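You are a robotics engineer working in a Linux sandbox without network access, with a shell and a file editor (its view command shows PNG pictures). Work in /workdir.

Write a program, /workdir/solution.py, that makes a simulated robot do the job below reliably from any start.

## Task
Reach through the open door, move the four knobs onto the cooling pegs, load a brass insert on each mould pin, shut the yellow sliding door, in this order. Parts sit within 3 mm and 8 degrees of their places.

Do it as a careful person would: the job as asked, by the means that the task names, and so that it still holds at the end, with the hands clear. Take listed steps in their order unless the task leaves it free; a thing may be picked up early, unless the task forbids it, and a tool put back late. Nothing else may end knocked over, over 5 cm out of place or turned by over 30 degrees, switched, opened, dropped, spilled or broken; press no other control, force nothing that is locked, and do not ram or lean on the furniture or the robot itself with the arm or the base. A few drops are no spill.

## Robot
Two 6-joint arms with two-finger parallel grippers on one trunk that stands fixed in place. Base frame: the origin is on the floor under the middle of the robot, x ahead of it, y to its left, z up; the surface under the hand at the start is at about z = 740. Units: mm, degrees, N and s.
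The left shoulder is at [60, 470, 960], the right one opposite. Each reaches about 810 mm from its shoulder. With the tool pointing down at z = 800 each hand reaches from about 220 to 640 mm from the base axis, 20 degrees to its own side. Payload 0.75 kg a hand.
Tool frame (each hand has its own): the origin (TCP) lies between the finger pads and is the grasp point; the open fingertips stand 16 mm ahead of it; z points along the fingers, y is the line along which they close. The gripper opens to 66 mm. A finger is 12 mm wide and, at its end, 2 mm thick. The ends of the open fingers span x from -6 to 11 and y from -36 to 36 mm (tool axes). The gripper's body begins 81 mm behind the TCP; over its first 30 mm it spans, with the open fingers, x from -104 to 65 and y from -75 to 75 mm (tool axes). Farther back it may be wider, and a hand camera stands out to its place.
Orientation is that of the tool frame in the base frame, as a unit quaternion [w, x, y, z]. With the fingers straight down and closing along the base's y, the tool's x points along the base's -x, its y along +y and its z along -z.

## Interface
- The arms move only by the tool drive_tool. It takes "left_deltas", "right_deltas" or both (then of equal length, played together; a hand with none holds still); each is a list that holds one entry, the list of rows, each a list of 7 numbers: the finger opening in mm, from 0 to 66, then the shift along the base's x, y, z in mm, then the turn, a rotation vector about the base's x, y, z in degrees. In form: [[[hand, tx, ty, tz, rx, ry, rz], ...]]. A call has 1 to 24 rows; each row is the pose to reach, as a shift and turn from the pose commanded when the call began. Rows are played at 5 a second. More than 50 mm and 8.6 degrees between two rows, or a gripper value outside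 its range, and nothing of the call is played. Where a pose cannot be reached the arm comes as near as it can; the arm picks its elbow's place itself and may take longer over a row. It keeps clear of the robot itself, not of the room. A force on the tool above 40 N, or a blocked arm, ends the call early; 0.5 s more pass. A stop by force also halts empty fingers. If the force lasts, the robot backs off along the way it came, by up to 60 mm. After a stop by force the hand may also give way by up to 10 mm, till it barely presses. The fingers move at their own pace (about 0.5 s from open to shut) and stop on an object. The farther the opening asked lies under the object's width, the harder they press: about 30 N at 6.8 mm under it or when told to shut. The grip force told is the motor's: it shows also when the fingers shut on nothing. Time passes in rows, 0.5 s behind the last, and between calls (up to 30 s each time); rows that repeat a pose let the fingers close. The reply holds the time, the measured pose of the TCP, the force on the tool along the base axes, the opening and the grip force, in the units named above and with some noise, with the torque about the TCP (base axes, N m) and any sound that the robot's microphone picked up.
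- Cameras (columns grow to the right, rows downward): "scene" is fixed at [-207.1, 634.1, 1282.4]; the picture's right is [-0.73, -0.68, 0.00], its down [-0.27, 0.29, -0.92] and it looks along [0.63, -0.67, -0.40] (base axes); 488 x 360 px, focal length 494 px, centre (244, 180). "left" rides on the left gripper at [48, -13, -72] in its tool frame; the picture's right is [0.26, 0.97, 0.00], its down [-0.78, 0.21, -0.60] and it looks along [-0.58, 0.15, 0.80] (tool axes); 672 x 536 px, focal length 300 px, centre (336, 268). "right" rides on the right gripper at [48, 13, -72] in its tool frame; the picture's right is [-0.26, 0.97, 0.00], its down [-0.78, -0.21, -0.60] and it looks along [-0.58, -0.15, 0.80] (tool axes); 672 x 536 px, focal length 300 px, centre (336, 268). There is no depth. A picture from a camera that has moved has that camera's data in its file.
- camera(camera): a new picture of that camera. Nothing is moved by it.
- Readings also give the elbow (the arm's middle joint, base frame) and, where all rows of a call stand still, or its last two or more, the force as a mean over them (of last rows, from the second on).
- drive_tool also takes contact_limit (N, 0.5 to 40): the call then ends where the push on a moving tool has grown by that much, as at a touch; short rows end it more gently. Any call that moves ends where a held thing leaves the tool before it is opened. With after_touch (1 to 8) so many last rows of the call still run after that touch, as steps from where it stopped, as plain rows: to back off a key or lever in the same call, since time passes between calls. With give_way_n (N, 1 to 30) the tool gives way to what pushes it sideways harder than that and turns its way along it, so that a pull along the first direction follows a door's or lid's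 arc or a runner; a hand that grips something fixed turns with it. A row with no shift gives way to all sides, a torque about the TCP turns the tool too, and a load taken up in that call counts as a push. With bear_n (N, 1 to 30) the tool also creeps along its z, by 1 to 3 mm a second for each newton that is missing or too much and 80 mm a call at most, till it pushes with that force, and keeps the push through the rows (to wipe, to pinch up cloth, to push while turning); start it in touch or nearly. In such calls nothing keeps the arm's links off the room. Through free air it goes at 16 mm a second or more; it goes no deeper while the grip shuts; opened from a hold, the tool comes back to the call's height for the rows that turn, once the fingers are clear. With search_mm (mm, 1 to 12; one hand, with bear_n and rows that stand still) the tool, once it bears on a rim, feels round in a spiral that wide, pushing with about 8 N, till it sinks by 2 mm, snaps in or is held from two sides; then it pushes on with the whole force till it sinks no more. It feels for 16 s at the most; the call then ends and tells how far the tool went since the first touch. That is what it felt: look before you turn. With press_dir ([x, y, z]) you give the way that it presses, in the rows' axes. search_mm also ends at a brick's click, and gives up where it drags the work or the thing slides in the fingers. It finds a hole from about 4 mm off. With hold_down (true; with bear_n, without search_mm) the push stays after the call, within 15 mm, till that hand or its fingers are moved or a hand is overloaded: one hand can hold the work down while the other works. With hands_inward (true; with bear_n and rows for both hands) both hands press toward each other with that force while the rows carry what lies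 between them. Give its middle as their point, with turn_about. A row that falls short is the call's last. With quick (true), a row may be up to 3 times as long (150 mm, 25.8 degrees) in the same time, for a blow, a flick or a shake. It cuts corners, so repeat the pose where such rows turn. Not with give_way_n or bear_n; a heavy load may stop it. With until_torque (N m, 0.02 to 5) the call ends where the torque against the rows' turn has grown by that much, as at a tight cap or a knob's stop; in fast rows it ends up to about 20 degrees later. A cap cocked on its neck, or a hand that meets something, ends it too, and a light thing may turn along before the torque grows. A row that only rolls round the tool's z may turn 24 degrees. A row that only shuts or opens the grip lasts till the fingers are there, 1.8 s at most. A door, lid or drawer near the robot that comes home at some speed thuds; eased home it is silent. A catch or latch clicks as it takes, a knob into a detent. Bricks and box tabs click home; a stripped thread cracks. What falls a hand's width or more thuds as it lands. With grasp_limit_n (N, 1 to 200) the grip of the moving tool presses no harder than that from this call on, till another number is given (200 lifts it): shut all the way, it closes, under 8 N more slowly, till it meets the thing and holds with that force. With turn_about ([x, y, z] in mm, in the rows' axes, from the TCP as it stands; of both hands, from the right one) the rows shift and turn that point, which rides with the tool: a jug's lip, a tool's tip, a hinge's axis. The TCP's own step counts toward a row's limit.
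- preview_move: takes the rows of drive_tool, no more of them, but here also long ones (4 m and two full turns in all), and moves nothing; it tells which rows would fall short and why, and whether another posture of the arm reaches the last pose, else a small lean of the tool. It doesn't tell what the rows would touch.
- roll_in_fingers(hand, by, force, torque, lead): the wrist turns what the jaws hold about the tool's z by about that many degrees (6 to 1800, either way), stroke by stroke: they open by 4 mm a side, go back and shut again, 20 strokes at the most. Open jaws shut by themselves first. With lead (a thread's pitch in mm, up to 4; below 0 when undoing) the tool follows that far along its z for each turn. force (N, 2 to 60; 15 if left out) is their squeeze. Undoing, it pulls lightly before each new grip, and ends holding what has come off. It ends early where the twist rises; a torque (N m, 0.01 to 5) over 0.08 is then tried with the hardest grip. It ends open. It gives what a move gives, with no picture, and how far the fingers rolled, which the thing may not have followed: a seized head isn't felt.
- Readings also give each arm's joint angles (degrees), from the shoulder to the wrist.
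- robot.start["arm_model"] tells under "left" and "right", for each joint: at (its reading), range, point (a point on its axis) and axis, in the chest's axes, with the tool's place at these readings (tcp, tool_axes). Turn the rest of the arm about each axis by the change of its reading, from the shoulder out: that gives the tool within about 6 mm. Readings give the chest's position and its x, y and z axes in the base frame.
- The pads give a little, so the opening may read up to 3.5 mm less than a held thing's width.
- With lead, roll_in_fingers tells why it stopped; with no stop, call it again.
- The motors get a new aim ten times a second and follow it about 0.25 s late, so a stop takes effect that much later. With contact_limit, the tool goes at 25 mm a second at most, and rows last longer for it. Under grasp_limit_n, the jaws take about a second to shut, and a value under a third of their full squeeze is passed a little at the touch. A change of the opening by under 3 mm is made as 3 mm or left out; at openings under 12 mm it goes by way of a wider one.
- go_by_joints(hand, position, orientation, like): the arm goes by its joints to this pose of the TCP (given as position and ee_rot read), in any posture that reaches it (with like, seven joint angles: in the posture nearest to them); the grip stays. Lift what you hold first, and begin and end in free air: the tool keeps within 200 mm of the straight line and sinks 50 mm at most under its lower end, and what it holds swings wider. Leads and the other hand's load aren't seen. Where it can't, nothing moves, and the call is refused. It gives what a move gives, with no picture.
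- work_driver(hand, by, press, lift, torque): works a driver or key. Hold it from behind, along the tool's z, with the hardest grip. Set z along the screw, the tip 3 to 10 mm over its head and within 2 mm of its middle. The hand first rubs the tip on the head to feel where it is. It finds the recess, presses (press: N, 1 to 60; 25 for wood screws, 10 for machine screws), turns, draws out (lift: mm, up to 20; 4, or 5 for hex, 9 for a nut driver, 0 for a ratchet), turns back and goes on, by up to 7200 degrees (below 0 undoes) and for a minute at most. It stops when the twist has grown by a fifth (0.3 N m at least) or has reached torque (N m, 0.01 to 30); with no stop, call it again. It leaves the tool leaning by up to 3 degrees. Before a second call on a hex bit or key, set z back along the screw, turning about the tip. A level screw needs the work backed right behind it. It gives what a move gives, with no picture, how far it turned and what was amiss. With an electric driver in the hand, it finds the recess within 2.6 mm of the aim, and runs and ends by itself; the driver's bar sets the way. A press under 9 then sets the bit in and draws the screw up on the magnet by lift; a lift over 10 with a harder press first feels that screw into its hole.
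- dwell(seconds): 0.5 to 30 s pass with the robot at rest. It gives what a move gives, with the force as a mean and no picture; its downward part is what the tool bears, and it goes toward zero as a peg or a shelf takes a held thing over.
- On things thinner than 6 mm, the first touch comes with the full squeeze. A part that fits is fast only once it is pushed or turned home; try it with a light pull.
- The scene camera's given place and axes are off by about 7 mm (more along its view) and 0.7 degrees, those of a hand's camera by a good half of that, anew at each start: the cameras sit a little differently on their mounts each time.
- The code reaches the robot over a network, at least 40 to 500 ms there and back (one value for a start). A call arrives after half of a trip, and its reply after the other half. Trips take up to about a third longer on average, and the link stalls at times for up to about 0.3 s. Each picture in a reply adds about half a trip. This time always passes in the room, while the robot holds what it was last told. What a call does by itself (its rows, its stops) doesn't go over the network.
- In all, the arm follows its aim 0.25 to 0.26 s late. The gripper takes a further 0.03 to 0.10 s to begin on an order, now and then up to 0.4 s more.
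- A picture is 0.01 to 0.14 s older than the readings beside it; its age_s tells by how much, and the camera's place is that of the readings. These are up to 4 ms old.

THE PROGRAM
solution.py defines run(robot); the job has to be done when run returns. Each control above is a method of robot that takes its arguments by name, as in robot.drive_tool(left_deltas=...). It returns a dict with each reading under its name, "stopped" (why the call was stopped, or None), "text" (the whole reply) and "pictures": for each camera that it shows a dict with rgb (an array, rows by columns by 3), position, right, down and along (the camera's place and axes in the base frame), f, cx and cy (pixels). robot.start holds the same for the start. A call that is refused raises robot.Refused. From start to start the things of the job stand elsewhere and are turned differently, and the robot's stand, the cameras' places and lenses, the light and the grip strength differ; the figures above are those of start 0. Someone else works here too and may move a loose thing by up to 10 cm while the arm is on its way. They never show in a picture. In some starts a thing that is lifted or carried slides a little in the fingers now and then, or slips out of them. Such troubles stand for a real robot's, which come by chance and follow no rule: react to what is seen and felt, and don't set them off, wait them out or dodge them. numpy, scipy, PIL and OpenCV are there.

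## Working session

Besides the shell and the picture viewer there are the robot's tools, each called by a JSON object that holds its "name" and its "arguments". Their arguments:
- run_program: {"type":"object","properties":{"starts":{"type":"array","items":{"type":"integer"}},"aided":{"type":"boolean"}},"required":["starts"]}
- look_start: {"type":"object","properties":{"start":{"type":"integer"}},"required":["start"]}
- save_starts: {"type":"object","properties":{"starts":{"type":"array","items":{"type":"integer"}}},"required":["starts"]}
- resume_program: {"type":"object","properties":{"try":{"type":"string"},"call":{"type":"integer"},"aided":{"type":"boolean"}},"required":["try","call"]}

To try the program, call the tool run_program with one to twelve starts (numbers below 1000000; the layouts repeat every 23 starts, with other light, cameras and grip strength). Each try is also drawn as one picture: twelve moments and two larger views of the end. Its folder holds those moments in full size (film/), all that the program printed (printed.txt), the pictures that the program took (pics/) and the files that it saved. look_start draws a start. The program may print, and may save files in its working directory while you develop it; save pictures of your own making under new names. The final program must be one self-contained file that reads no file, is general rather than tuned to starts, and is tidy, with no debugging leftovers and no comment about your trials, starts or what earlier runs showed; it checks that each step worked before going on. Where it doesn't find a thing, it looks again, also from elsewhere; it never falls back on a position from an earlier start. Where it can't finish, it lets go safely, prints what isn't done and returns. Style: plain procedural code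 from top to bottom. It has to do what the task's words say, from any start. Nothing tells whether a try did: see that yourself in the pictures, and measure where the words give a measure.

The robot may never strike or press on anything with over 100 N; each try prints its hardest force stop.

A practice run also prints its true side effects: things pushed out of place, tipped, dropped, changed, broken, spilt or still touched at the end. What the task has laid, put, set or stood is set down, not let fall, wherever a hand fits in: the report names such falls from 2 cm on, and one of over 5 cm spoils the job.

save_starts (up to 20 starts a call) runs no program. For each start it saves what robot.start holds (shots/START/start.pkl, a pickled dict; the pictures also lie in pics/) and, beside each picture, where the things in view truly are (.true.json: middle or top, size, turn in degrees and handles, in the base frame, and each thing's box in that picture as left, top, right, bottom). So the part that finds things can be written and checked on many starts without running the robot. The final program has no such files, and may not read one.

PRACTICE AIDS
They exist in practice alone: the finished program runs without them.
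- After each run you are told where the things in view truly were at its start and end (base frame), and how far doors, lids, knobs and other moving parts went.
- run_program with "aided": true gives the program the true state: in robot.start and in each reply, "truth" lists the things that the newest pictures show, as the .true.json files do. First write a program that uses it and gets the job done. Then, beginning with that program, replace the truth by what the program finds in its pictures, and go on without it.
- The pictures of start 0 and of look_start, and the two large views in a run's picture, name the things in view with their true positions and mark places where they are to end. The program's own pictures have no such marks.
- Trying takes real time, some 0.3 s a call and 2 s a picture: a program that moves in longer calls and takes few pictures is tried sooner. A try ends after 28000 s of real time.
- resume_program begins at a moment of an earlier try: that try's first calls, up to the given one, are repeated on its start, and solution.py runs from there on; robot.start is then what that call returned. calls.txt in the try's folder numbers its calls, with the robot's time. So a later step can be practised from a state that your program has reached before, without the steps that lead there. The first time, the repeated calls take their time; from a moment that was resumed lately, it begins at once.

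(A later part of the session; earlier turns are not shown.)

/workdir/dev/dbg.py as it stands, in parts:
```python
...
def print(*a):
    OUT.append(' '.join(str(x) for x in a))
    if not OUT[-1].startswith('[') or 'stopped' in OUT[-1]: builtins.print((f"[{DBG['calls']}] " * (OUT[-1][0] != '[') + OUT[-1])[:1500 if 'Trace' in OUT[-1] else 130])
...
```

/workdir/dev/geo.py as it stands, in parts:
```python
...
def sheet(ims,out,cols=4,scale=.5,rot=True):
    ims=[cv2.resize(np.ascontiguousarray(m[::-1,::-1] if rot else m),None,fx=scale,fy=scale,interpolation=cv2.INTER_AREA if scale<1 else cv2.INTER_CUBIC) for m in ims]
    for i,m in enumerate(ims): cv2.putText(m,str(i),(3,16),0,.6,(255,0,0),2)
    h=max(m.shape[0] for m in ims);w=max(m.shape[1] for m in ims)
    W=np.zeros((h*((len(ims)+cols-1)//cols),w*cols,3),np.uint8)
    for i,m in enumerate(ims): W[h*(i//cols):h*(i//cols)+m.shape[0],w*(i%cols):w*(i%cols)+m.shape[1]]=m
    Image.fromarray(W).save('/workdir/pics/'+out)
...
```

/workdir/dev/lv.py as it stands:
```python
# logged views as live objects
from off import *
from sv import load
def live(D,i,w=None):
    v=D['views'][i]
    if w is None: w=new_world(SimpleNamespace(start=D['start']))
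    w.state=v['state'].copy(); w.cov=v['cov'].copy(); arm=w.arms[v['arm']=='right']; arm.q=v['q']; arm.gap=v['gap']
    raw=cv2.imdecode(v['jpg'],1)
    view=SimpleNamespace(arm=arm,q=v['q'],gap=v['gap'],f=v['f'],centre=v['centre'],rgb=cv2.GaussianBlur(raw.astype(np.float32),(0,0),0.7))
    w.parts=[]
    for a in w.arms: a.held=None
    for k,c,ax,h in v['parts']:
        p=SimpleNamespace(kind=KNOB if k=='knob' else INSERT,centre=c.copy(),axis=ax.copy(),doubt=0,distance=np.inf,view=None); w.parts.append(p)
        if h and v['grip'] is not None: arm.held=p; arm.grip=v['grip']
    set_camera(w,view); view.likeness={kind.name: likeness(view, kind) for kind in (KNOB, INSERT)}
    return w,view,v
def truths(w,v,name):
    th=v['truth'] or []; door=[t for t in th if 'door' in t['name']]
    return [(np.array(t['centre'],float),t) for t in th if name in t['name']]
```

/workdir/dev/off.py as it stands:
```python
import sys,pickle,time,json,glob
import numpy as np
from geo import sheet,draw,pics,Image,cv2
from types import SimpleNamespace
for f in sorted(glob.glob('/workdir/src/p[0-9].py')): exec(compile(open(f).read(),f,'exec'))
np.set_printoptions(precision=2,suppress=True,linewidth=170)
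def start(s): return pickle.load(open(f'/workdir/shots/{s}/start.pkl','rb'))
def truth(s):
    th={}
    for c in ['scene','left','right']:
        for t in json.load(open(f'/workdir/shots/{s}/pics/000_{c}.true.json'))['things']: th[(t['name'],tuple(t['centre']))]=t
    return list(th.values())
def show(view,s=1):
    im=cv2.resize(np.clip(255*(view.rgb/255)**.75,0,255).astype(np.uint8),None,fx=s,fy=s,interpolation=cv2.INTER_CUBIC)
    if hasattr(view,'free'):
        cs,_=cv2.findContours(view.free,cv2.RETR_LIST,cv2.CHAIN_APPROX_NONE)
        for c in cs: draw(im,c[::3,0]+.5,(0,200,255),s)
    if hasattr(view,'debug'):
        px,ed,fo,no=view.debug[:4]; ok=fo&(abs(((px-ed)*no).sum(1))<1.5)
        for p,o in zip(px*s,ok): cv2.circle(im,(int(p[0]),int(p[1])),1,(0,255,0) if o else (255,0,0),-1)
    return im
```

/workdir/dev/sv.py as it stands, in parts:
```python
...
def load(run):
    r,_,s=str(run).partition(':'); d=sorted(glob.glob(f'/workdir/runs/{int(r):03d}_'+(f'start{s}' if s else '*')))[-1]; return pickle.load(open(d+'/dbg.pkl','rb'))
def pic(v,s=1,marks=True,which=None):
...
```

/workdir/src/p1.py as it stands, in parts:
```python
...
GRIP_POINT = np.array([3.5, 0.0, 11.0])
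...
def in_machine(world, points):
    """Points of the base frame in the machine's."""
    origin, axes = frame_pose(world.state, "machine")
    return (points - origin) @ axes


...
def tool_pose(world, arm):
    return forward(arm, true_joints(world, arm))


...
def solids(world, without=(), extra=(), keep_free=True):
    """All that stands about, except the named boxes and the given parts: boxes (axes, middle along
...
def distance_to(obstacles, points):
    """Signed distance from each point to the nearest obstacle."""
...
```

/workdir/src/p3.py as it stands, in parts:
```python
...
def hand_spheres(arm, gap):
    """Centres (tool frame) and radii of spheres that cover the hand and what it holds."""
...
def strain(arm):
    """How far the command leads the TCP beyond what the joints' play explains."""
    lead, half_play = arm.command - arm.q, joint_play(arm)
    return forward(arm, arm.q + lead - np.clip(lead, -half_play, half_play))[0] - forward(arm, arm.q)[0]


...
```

```bash
cd /workdir; awk -F'[][]' '$2>=280 && $2<=362' runs/020_start5/log.txt | cut -c1-220; echo; awk -F'[][]' '$2>=215' runs/020_start10/log.txt | grep -v lower | cut -c1-200 | head -100
```

```text
[280] view 66 right 34/35 15/30 0/0 0/0 0/0 K4 I3 held [ 2.8 -1.  14.5] -75.7 -0.2 score 0.78 shown 0.65 ERR [ 1.2 -0.8  1. ] tilt 2 178
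[280] down [-2.2  0.2 -1. ] [-0.8 -1.   0.4]
[283] view 67 right 95/127 83/152 0/0 0/0 0/0 K4 I3
[287] view 68 right 250/319 232/249 0/0 0/0 58/59 K4 I3
[287] door right [ 0.5  0.4 -0.8] 362.6 392.6
[290] view 69 right 22/87 26/30 0/0 0/0 115/148 K4 I3
[295] handle gap 15.6
[296] slide 100.0 97.7 298.3 [ 6.9 11.   0.3] 15.6
[298] slide 100.0 102.9 195.5 [ 7.3  9.4 -1.4] 15.6
[300] slide 100.0 101.2 94.3 [10.5  7.6 -6.3] 15.6
[302] slide 60.9 61.1 33.2 [13.3  8.  -8.9] 15.6
[308] view 70 right 176/243 0/0 21/22 0/0 91/91 K4 I3
[308] door seen {'machine': (176, 243), 'mould': (0, 0), 'cooling': (21, 22), 'rack': (0, 0), 'door': (91, 91)} 28.9
[312] view 71 left 137/172 1/1 0/0 5/8 9/24 K4 I4
[312] job 40.0 left insert [466.9 111.9 749. ] [0. 0. 1.] ('machine', (-170, 10.0, 740.0)) [-0.3 -0.8 -0.6]
[314] view 72 left 50/85 0/1 7/13 52/112 8/14 K4 I4
[314] grip 25.0 [ 0.   0.  10.2]
[327]    stopped in row 3 (left hand): the force on the tool passed its limit at 40 N (the readings are from after the stop); the commanded pose is now the measured one
[330] job 34.8 left insert [467.  113.9 749. ] [-0. -0.  1.] ('machine', (-170, 10.0, 740.0)) [-0.4 -0.6 -0.7]
[333] view 73 left 41/84 0/0 0/0 55/108 9/14 K4 I4
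[333] grip 25.0 [ 1.2 -0.  10.2]
[342] at grip [ -2.9  -2.9 -25.6]
[344] job 34.9 left insert [467.3 113.4 749. ] [-0. -0.  1.] ('machine', (-205, 10.0, 740.0)) [-0.4 -0.6 -0.7]
[346] view 74 left 45/81 0/0 0/0 49/102 7/13 K4 I4
[346] grip 25.0 [ 1.2 -0.  10.2]
[351] at grip [ -2.7  -2.7 -16.3]
[353] job 35.4 left insert [467.3 113.6 749. ] [-0. -0.  1.] ('machine', (-170, 10.0, 740.0)) [-0.4 -0.6 -0.7]
[355] view 75 left 43/81 0/0 0/0 44/100 4/12 K4 I4
[355] grip 25.0 [ 1.2 -0.  10.2]
[360]    stopped in row 2 (left hand): the force on the tool passed its limit at 40 N (the readings are from after the stop); the commanded pose is now the measured one
[362] job 35.1 left insert [467.4 113.6 749. ] [-0. -0.  1.] ('machine', (-205, 10.0, 740.0)) [-0.4 -0.6 -0.7]

[215] view 52 right 136/163 122/138 0/0 0/0 0/0 K4 I2
[215] job 1.3 right insert [283.6 -63.4 749. ] [-0. -0.  1.] ('mould', (-42.2, 43.6, 835.0)) [ 0.2  0.1 -1. ]
[218] view 53 right 51/72 77/168 22/23 33/36 0/0 K4 I2
[218] grip 34.0 [-0.  -0.   1.2]
[223] at grip [-0.6 -0.1 -1.2]
[224] view 54 right 16/16 19/19 15/17 11/12 0/0 K4 I2
[226] gap 14.9 [ 4.5 -0.4 13.8]
[228] view 55 right 17/21 40/81 26/26 37/41 0/3 K4 I2 held [ 4.5 -0.3 14.8] -12.6 0.0 score 1.28 shown 1.00 ERR [ 1.  -2.6 -1.3] tilt 2 0
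[228] put ('mould', (-42.2, 43.6, 835.0)) 0.0 [ 0.1  0.2 -1. ]
[231] view 56 right 117/136 157/164 0/0 0/0 42/55 K4 I2 held [ 4.6 -0.3 14.8] -12.9 0.1 score 1.33 shown 1.00 ERR [-0.4  0.9 -0.6] tilt 1 2
[233] view 57 right 111/131 121/130 0/0 0/0 41/57 K4 I2 held [ 4.6 -0.3 14.6] -12.5 -0.0 score 1.28 shown 1.00 ERR [-0.6  0.7  0.2] tilt 0 1
[240] view 58 right 104/112 73/81 0/0 0/0 27/40 K4 I2 held [ 4.6 -0.3 14.6] -12.5 0.2 score 1.17 shown 1.00 ERR [-0.2  0.5  0. ] tilt 2 3
[240] down [-0.5 -0.7 -0. ] [-5.  -6.7  3.3]
[243] view 59 right 123/129 131/138 0/0 0/0 15/17 K4 I2
[243] door right [ 0.8  0.5 -0.3] 359.7 389.7
[246] view 60 right 0/13 10/10 0/0 0/0 72/115 K4 I2
[251] handle gap 15.8
[252] slide 100.0 99.3 292.0 [ 3.2 10.  -5. ] 15.8
[254] slide 100.0 100.7 191.3 [ 4.3  8.2 -8.1] 15.8
[256] slide 100.0 101.9 89.3 [  5.9   8.2 -11.3] 15.8
[258] slide 57.7 59.0 30.3 [  9.    8.1 -12.3] 15.8
[265] view 61 right 174/191 0/0 20/21 0/0 93/94 K4 I2
[265] door seen {'machine': (174, 191), 'mould': (0, 0), 'cooling': (20, 21), 'rack': (0, 0), 'door': (93, 94)} 31.2
[268] view 62 left 129/164 2/2 0/0 22/22 20/26 K4 I4
[268] job 22.6 left insert [416.1 208.4 749. ] [-0.  0.  1.] ('machine', (-205, 10.0, 740.0)) [-0.5 -0.3 -0.8]
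[272] view 63 left 58/63 0/0 0/0 40/73 18/27 K4 I4
[272] grip 25.0 [-0.   0.  10.2]
[282] at grip [-1.2  0.2 -0.7]
[283] view 64 left 40/42 0/0 0/0 30/56 9/16 K4 I4
[285] gap 13.9 [ 6.3 -0.3 20.3]
[287] view 65 left 52/57 0/0 0/0 38/56 13/17 K4 I4 held [ 6.9  0.5 19.4] -35.2 0.1 score 0.98 shown 1.00 ERR [-2.3  0.1  0.7] tilt 2 1
[287] put ('machine', (-205, 10.0, 740.0)) 0.0 [-0.2 -0.5 -0.8]
[292] view 66 left 32/35 0/0 57/57 0/0 29/29 K4 I4 held [ 7.   0.7 20.2] -38.1 0.2 score 1.23 shown 1.00 ERR [-0.  -0.3  0.2] tilt 4 2
[294] view 67 left 24/26 0/0 22/38 10/10 22/22 K4 I4 held [ 7.1  0.4 19.1] -35.3 0.0 score 1.05 shown 1.00 ERR [-0.  -1.2  0.6] tilt 2 1
[301] view 68 left 20/21 0/0 20/27 10/12 16/16 K4 I4 held [ 7.9  0.2 17.3] -34.2 -0.0 score 0.92 shown 1.00 ERR [0.8 1.  1.8] tilt 4 1
[301] down [-6.6 -2.6 -1.9] [ 2.1 -2.9  0.3]
[304] view 69 left 28/28 0/0 67/68 0/0 26/26 K4 I4
[304] job 27.3 left insert [427.1 163.4 748.9] [-0.  0.  1.] ('machine', (-130.0, 0, 740.0)) [-0.1 -0.8 -0.6]
[309] view 70 left 43/100 0/0 2/9 48/98 8/16 K4 I4
[309] grip 25.0 [1.2 0.  5.2]
[314] at grip [-0.6  0.7 -0.1]
[315] view 71 left 62/118 0/0 0/0 32/77 0/1 K4 I4
[317] gap 14.9 [ 3.8  1.1 14.8]
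[319] view 72 left 49/71 1/2 0/6 58/102 10/17 K4 I4 held [ 4.3  0.3 14.8] -47.8 -0.0 score 0.86 shown 1.00 ERR [-1.7 -0.   0.8] tilt 2 2
[319] put ('machine', (-130.0, 0, 740.0)) 0.0 [ 0.7 -0.3 -0.7]
[325] view 73 left 52/66 0/0 9/9 0/0 52/57 K4 I4 held [ 4.3  0.5 14.7] -47.8 0.0 score 0.44 shown 1.00 ERR [1.4 0.2 0.5] tilt 2 4
[327] view 74 left 32/51 0/0 9/11 0/0 39/41 K4 I4 held [ 5.1  0.3 12.6] -47.2 0.1 score 0.49 shown 1.00 ERR [-0.5  0.8  0.9] tilt 1 2
[336] view 75 left 15/43 0/0 8/11 0/0 35/37 K4 I4 held [ 5.3  0.4 13.1] -49.9 0.2 score 0.78 shown 1.00 ERR [-0.9  1.5  1.1] tilt 2 1
[336] down [ 0.1  3.8 -2.1] [-0.6  2.8  1.5]
[339] view 76 left 53/58 0/0 8/9 0/0 54/54 K4 I4
[339] door right [ 0.8  0.5 -0.3] 357.3 32.7
[345] view 77 right 83/101 0/0 0/0 0/0 103/115 K4 I4
[350] handle gap 15.8
[351] slide 100.0 99.3 131.2 [-3.4 -5.9  3.9] 15.8
[353] slide 100.0 100.6 231.7 [-2.9 -6.   3.1] 15.8
[355] slide 100.0 100.9 332.7 [-2.3 -9.2  4.6] 15.8
[357] slide 56.6 53.7 386.4 [-4.1 -9.7  3.9] 15.8
[363] view 78 right 64/102 13/13 0/0 36/57 53/104 K4 I4
[363] door seen {'machine': (64, 102), 'mould': (13, 13), 'cooling': (0, 0), 'rack': (36, 57), 'door': (53, 104)} 374.8
[363] door left [ 0.6 -0.1 -0.8] 15.2 374.8
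[368] view 79 left 85/101 227/255 0/0 0/0 30/115 K4 I4
[373] handle gap 15.8
[374] slide 15.2 13.5 388.2 [ 4.8 -7.6  0.2] 15.8
[381] view 80 left 65/72 21/29 110/110 101/101 32/32 K4 I4
[381] door seen {'machine': (65, 72), 'mould': (21, 29), 'cooling': (110, 110), 'rack': (101, 101), 'door': (32, 32)} 390.9
[381] job 1.2 right insert [349.2 -63.9 748.8] [ 0. -0.  1.] ('mould', (42.2, -43.6, 835.0)) [ 0.2  0.1 -1. ]
[388] view 81 right 69/77 47/115 5/5 10/11 0/0 K4 I4
[388] grip 34.0 [ 0.  -0.   1.2]
[392] at grip [-1.   0.4 -0.6]
[393] view 82 right 17/17 14/14 7/7 5/5 0/0 K4 I4
[395] gap 14.9 [ 4.9 -0.1 12.4]
[397] view 83 right 43/53 52/81 4/4 12/12 1/5 K4 I4 held [ 4.6 -0.2 12.7] -13.5 0.1 score 1.22 shown 1.00 ERR [ 0.3 -1.6 -0.4] tilt 1 0
[397] put ('mould', (42.2, -43.6, 835.0)) 0.0 [ 0.2  0.2 -1. ]
[401] view 84 right 61/69 131/140 0/0 0/0 0/0 K4 I4 held [ 4.5 -0.3 12.9] -13.4 0.2 score 1.37 shown 1.00 ERR [ 1.3  1.  -0.6] tilt 0 1
[403] view 85 right 56/62 112/118 0/0 0/0 0/0 K4 I4 held [ 4.5 -0.3 13. ] -11.8 0.3 score 1.18 shown 1.00 ERR [ 0.6  1.  -1.3] tilt 2 1
[417] view 86 right 41/48 57/60 0/0 0/0 0/0 K4 I4 held [ 4.4 -0.2 13.1] -12.1 0.3 score 1.18 shown 1.00 ERR [ 1.   0.8 -0.7] tilt 1 3
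[417] down [-0.4 -0.8 -0.3] [2.1 0.3 0.2]
[420] view 87 right 64/84 117/122 0/0 0/0 0/0 K4 I4
[420] job 3.1 right insert [280.1 -49.1 749. ] [0. 0. 1.] ('mould', (42.2, 43.6, 835.0)) [-0.2  0.4 -0.9]
[423] view 88 right 18/18 0/0 1/1 43/47 0/0 K4 I4
[423] grip 34.0 [0.  0.  1.2]
[428] at grip [-0.6  0.6 -0.2]
[429] view 89 right 2/2 0/0 11/11 44/51 0/0 K4 I4
[431] gap 14.3 [ 4.9  1.  12.7]
[433] view 90 right 15/16 0/0 1/1 14/15 0/0 K4 I4 held [ 4.  -0.2 12.2] -25.6 0.5 score 1.29 shown 1.00 ERR [-1.1 -0.8 -0.8] tilt 1 1
[433] put ('mould', (42.2, 43.6, 835.0)) 0.0 [ 0.3  0.3 -0.9]
[436] view 91 right 67/100 88/92 0/0 0/0 0/0 K4 I4 held [ 3.4 -0.3 13.1] -25.6 0.7 score 1.32 shown 1.00 ERR [-0.7  1.2 -0.7] tilt 1 1
[438] view 92 right 66/100 89/94 0/0 0/0 0/0 K4 I4 held [ 3.3 -0.3 13.4] -25.6 0.8 score 1.30 shown 1.00 ERR [ 0.   0.5 -0.5] tilt 0 1
[450] view 93 right 50/83 70/72 0/0 0/0 0/0 K4 I4 held [ 3.4 -0.3 13.3] -25.7 0.9 score 1.12 shown 1.00 ERR [-0.   0.7 -0.5] tilt 2 1
[450] down [-0.5 -1.   0.5] [-2.  -2.1  0.9]
[453] view 94 right 73/105 87/90 0/0 0/0 0/0 K4 I4
[455] view 95 right 201/286 221/228 0/0 0/0 39/39 K4 I4
[457] view 96 right 232/300 232/242 0/0 0/0 55/56 K4 I4
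[460] view 97 right 151/172 228/250 66/66 1/2 0/0 K4 I4
[462] view 98 right 39/39 13/13 85/86 0/0 0/0 K4 I4
[462] door right [ 0.8  0.5 -0.3] 370.8 387.5
[466] view 99 right 0/13 16/16 0/0 0/0 98/116 K4 I4
[471] handle gap 15.8
[472] slide 100.0 100.2 290.5 [3.1 9.6 0.7] 15.8
[474] slide 100.0 100.9 189.6 [ 4.5  8.3 -1.4] 15.8
```

```bash
cd /workdir/dev; python3 - <<'E'
from sv import *
ims=[]
for s,i in ((5,71),(5,72),(5,73),(10,70),(10,78),(10,79)):
    D=load(f'20:{s}'); ims.append(pic(D['views'][i],marks=True))
sheet(ims,'sv.png',cols=3,scale=1)
E
```

```text
(no output)
```

View /workdir/pics/sv.png

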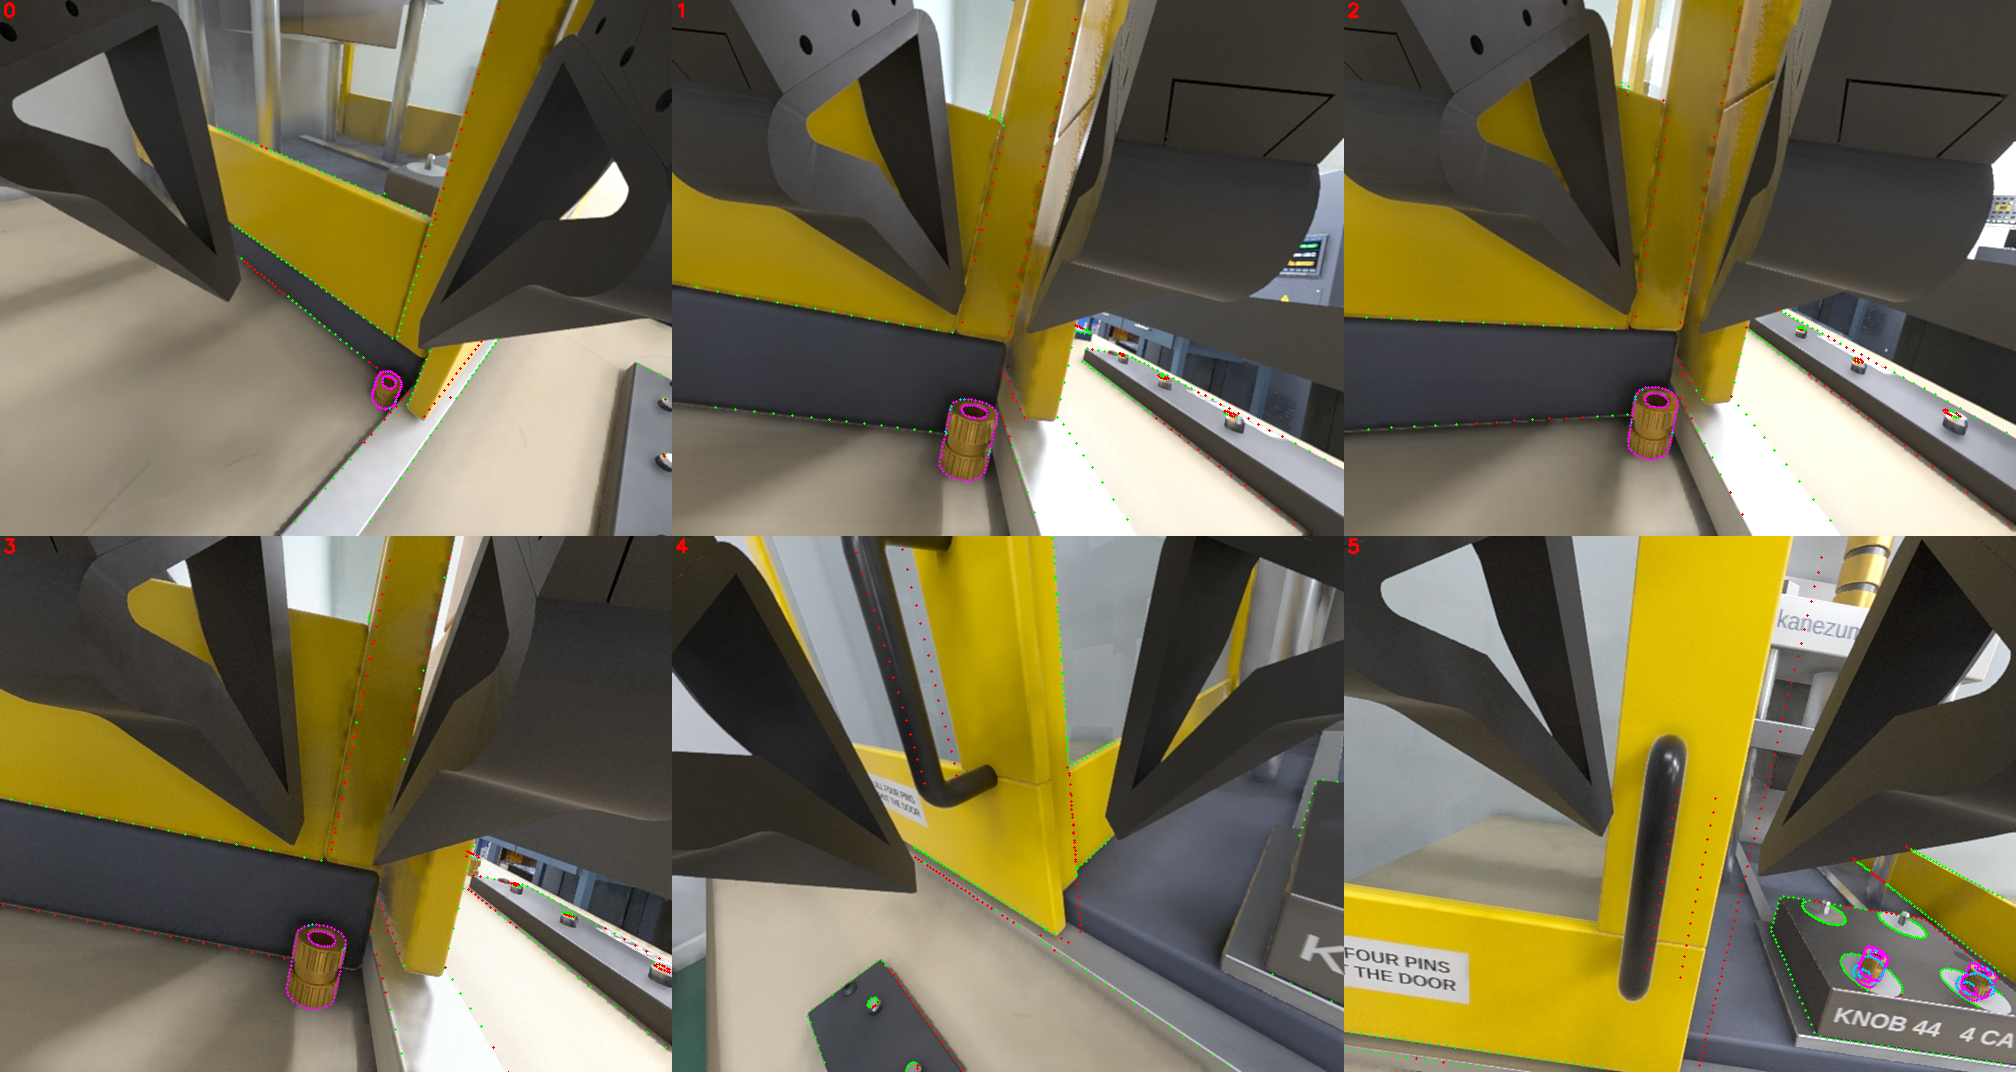

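View /workdir/runs/020_start5/film.png

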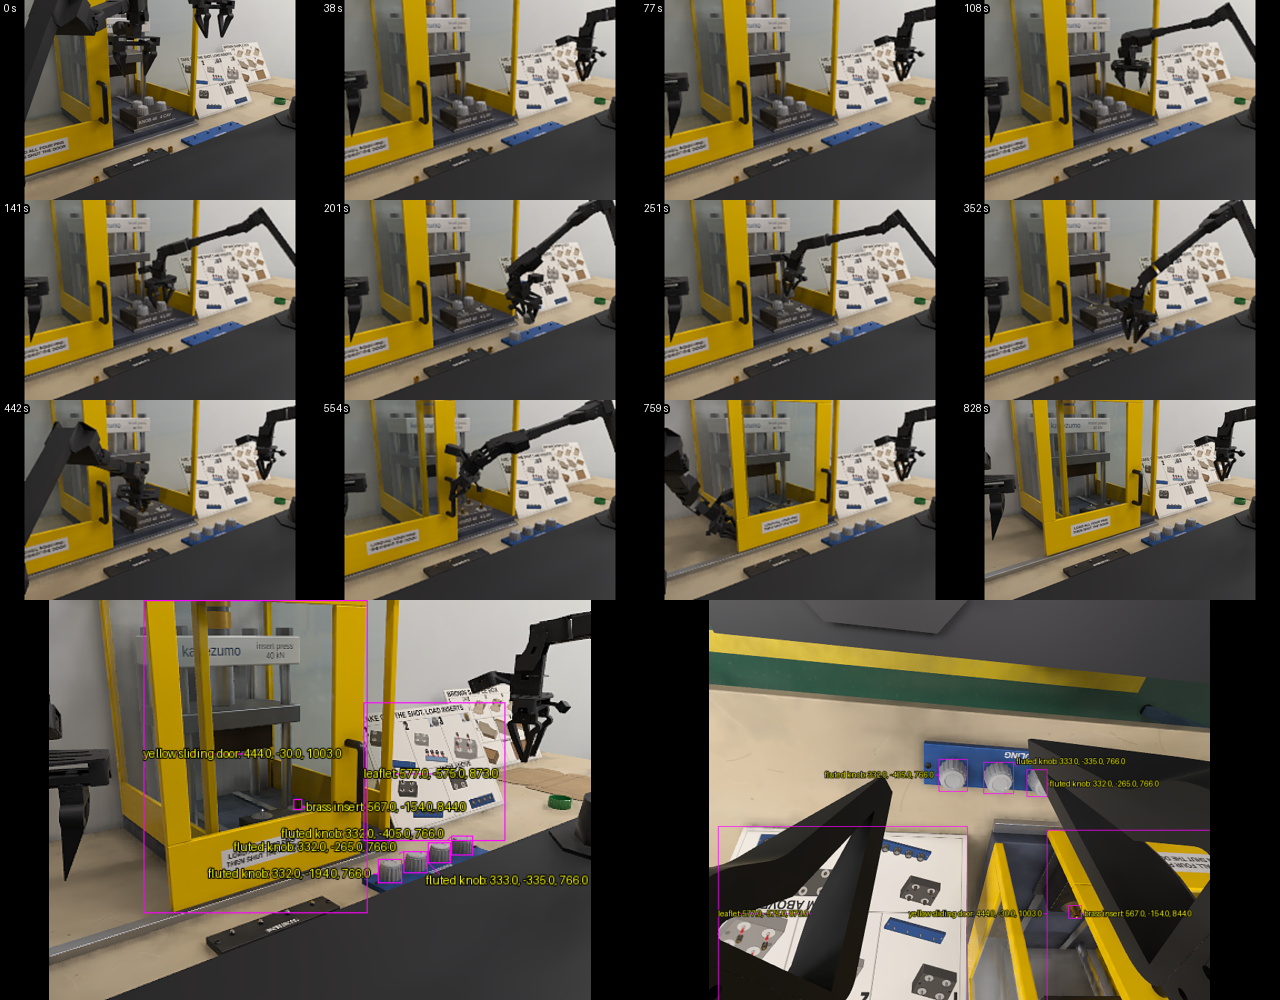

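```bash
cd /workdir/dev; cat > t47.py <<'E'
from lv import *
D=load(sys.argv[1]); a,b=int(sys.argv[2]),int(sys.argv[3])
for v in D['views']:
    if a-8<=v['call']<=b+150: print(v['call'],[t['centre'] for t in v['truth'] if 'door' in t['name']],v['state'][24:26],(395+v['state'][37]).round(1),end='; ')
print()
for c,name,before,q,cmd,gap,force,stop,t in D['steps']:
    if a<=c<=b:
        i=max(i for i,v in enumerate(D['views']) if v['call']<=c); w,view,v=live(D,i); arm=w.arms[name=='right']; arm.q=q; arm.command=cmd; arm.gap=gap
        p,ax=tool_pose(w,arm); C,R=hand_spheres(arm,gap); P=p+C@ax.T; d=distance_to(solids(w,w.parts),P)-R; k=d.argmin()
        print(c,in_machine(w,p+ax@GRIP_POINT).round(1),'strain',strain(arm).round(1),'F',force,'room %.1f'%d[k],C[k],in_machine(w,P[k]).round(0),gap,'STOP' if stop else '')
E
python3 t47.py 20:5 313 352
```

```text
308 [] [ 523.1 -111.3] 28.9; 312 [] [ 523.1 -111.2] 28.8; 314 [] [ 523.1 -111.2] 28.3; 333 [] [ 523.1 -111.2] 28.6; 346 [] [ 523.1 -111.2] 29.0; 355 [] [ 523.1 -111.2] 29.4; 364 [] [ 523.  -111.2] 29.4; 376 [] [ 523.  -111.2] 29.3; 384 [] [ 523.  -111.1] 29.2; 396 [] [ 523.  -111.1] 29.2; 405 [] [ 523.  -111.1] 29.1; 410 [] [ 523.  -111.1] 29.1; 414 [] [ 523.  -111.1] 29.0; 424 [] [ 523.  -111.1] 29.0; 432 [] [ 523.  -111.1] 29.0; 440 [] [ 522.9 -111. ] 28.8; 449 [] [ 522.9 -111. ] 28.7; 
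313 [-57.1 222.8 794.8] strain [-0.1  0.5 -0.4] F [-4.7  2.9  1.9] room 0.8 [ -4.3 -18.1   4. ] [-74. 230. 805.] 24.7 
315 [-51.6 225.8 780. ] strain [-2.9 -2.5 -2.1] F [-4.6  4.8  4. ] room 5.3 [ 0.  13.5 16.5] [-41. 215. 780.] 24.7 
316 [-52.6 225.9 779.6] strain [-6.3 -3.6 -0.9] F [ 5.5 -0.5 -2.1] room 5.3 [ 0.  13.7 16.5] [-42. 215. 779.] 25.0 
317 [-56.6 226.3 777.1] strain [-5.6 -4.8  0.6] F [ 6.8 -1.7 -3.4] room 2.2 [ -1.7 -15.1  11. ] [-72. 228. 782.] 24.2 
318 [-56.6 225.8 774.3] strain [-0.9  0.1 -4.1] F [-2.2  3.6  5.8] room 2.0 [ -1.7 -15.3  11. ] [-72. 228. 779.] 24.7 
319 [-56.5 225.9 766.6] strain [-1.8 -0.8 -1.1] F [-3.8  5.1  5.1] room 2.1 [ -1.7 -15.3  11. ] [-72. 228. 771.] 24.7 
320 [-56.4 225.9 762.2] strain [-2.2 -1.7 -2.8] F [-5.3  5.9  7.3] room 1.2 [  8.6 -13.5  16.5] [-70. 229. 755.] 24.7 
321 [-56.3 225.8 762.2] strain [-3.5 -2.3 -3.5] F [-8.1  8.6 12.2] room 1.2 [  8.6 -13.5  16.5] [-70. 229. 755.] 24.7 
322 [-56.3 225.8 762.1] strain [-3.5 -3.3 -4.3] F [-8.7 10.  14.3] room 1.2 [  8.6 -13.5  16.5] [-70. 229. 755.] 24.7 
323 [-56.1 225.7 761.9] strain [-4.4 -4.1 -6.6] F [-10.3  13.5  18.1] room 1.0 [  8.6 -13.5  16.5] [-70. 229. 755.] 24.7 
324 [-56.3 225.7 762.2] strain [-4.3 -5.1 -5.6] F [-10.9  15.2  21.8] room 1.3 [  8.6 -13.5  16.5] [-70. 229. 755.] 24.7 
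325 [-56.  225.6 762. ] strain [-2.3 -6.9 -5.5] F [-15.7  17.6  25. ] room 1.3 [  8.6 -13.5  16.5] [-70. 229. 755.] 24.7 
326 [-56.  225.6 762. ] strain [-2.8 -7.8 -6.6] F [-18.2  20.5  25.6] room 1.3 [  8.6 -13.5  16.5] [-70. 229. 755.] 24.7 
327 [-56.3 226.  762.3] strain [0. 0. 0.] F [-0.5  0.8  1.1] room 1.6 [  8.6 -13.5  16.5] [-70. 229. 756.] 24.7 STOP
328 [-56.3 226.1 762.3] strain [0. 0. 0.] F [0.2 0.1 1.2] room 1.6 [  8.6 -13.5  16.5] [-70. 229. 756.] 24.7 
329 [-50.2 230.1 763. ] strain [-3.5 -4.  -0.1] F [-1.5  1.5  0.3] room 2.5 [  8.6 -18.4  16.5] [-68. 234. 756.] 38.5 
330 [-50.5 230.9 765.6] strain [-3.3 -4.6  7.1] F [ 6.6 -1.7 -6.2] room 3.5 [  0.  -20.2  16.5] [-72. 231. 766.] 38.0 
331 [-50.  227.9 785.8] strain [-2.5 -3.5  1. ] F [ 2.3  0.2 -3.6] room 6.0 [ 0.  13.8 16.5] [-40. 216. 785.] 25.2 
332 [-51.8 228.7 795.1] strain [-2.4 -4.7  4.5] F [ 2.1  1.3 -5.3] room 6.3 [ 0.  13.8 16.5] [-43. 216. 794.] 25.2 
334 [-46.7 227.9 789.3] strain [ -6.8  -5.  -10.3] F [-6.2  8.4  8.2] room 5.7 [ 0.  13.5 16.5] [-38. 216. 788.] 24.7 
335 [-49.9 228.  786.1] strain [-8.5 -9.5  2.2] F [ 9.9  1.5 -1.1] room 5.7 [ 0.  13.8 16.5] [-41. 216. 785.] 25.2 
336 [-53.5 227.9 784.8] strain [-2.4 -2.3  1.8] F [ 5.3  3.2 -1.3] room 5.6 [ 0.  13.8 16.5] [-45. 216. 783.] 25.2 
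337 [-53.3 227.6 784.7] strain [-2.5 -3.2  0.5] F [-4.3 10.9  8. ] room 5.4 [ 0.  13.5 16.5] [-45. 215. 783.] 24.7 
338 [-53.2 227.6 784.7] strain [-4.4 -6.   0.3] F [-5.1 12.9  8.9] room 5.4 [ 0.  13.4 16.5] [-45. 215. 783.] 24.4 
339 [-53.1 227.5 784.6] strain [-6.4 -8.7 -0.5] F [-5.4 14.8  9.1] room 5.4 [ 0.  13.3 16.5] [-45. 215. 783.] 24.2 
340 [-52.8 227.4 784.8] strain [ -9.2 -11.2  -0.9] F [-7.5 17.9 11.8] room 5.3 [ 0.  13.1 16.5] [-45. 215. 784.] 23.9 
341 [-52.6 227.3 784.8] strain [-10.5 -14.2   0.7] F [-2.8 17.2 14.4] room 5.3 [ 0.  12.9 16.5] [-45. 215. 784.] 23.4 
342 [-52.6 227.3 784.8] strain [-12.3 -17.    0.6] F [-6.6 18.1 14.3] room 5.3 [ 0.  12.9 16.5] [-45. 215. 784.] 23.4 
343 [-52.7 227.7 784.6] strain [ 0.3 -0.  -0.1] F [1.3 6.6 6.9] room 5.5 [ 0.  13.3 16.5] [-44. 216. 783.] 24.2 
344 [-54.1 230.9 783.3] strain [ 1.2 -1.7  0.2] F [-0.8 11.9  7.5] room 5.4 [ 0.  19.6 16.5] [-41. 215. 782.] 36.7 
345 [-55.2 227.5 783.5] strain [ 1.4 -4.8 13.8] F [ 9.8  3.4 -4.8] room 4.2 [  0.  -13.4  16.5] [-70. 228. 782.] 24.4 
347 [-52.6 227.5 778.5] strain [-2.5 -5.1  0.1] F [-6.9 14.1 11.5] room 5.5 [ 0.  13.  16.5] [-44. 216. 777.] 23.7 
348 [-52.3 227.4 778.2] strain [-6.  -6.9 -0.7] F [ 0.2 12.7 11.3] room 5.5 [ 0.  12.9 16.5] [-44. 215. 777.] 23.4 
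349 [-52.9 227.6 776.3] strain [-8.2 -9.6 -0. ] F [ 1.2 12.1 10. ] room 5.5 [ 0.  13.3 16.5] [-45. 216. 775.] 24.2 
350 [-52.8 227.3 775.6] strain [-10.4 -12.1   0. ] F [-3.4 15.5 11. ] room 5.5 [ 0.  12.9 16.5] [-45. 215. 774.] 23.4 
351 [-52.7 227.3 775.5] strain [-12.7 -14.3  -0.8] F [-5.7 17.8 13.7] room 5.5 [ 0.  12.9 16.5] [-45. 215. 774.] 23.4 
352 [-52.6 227.9 775. ] strain [ 0.  -0.2  0.1] F [3.9 6.3 4.9] room 6.0 [ 0.  13.3 16.5] [-44. 216. 774.] 24.2 
```

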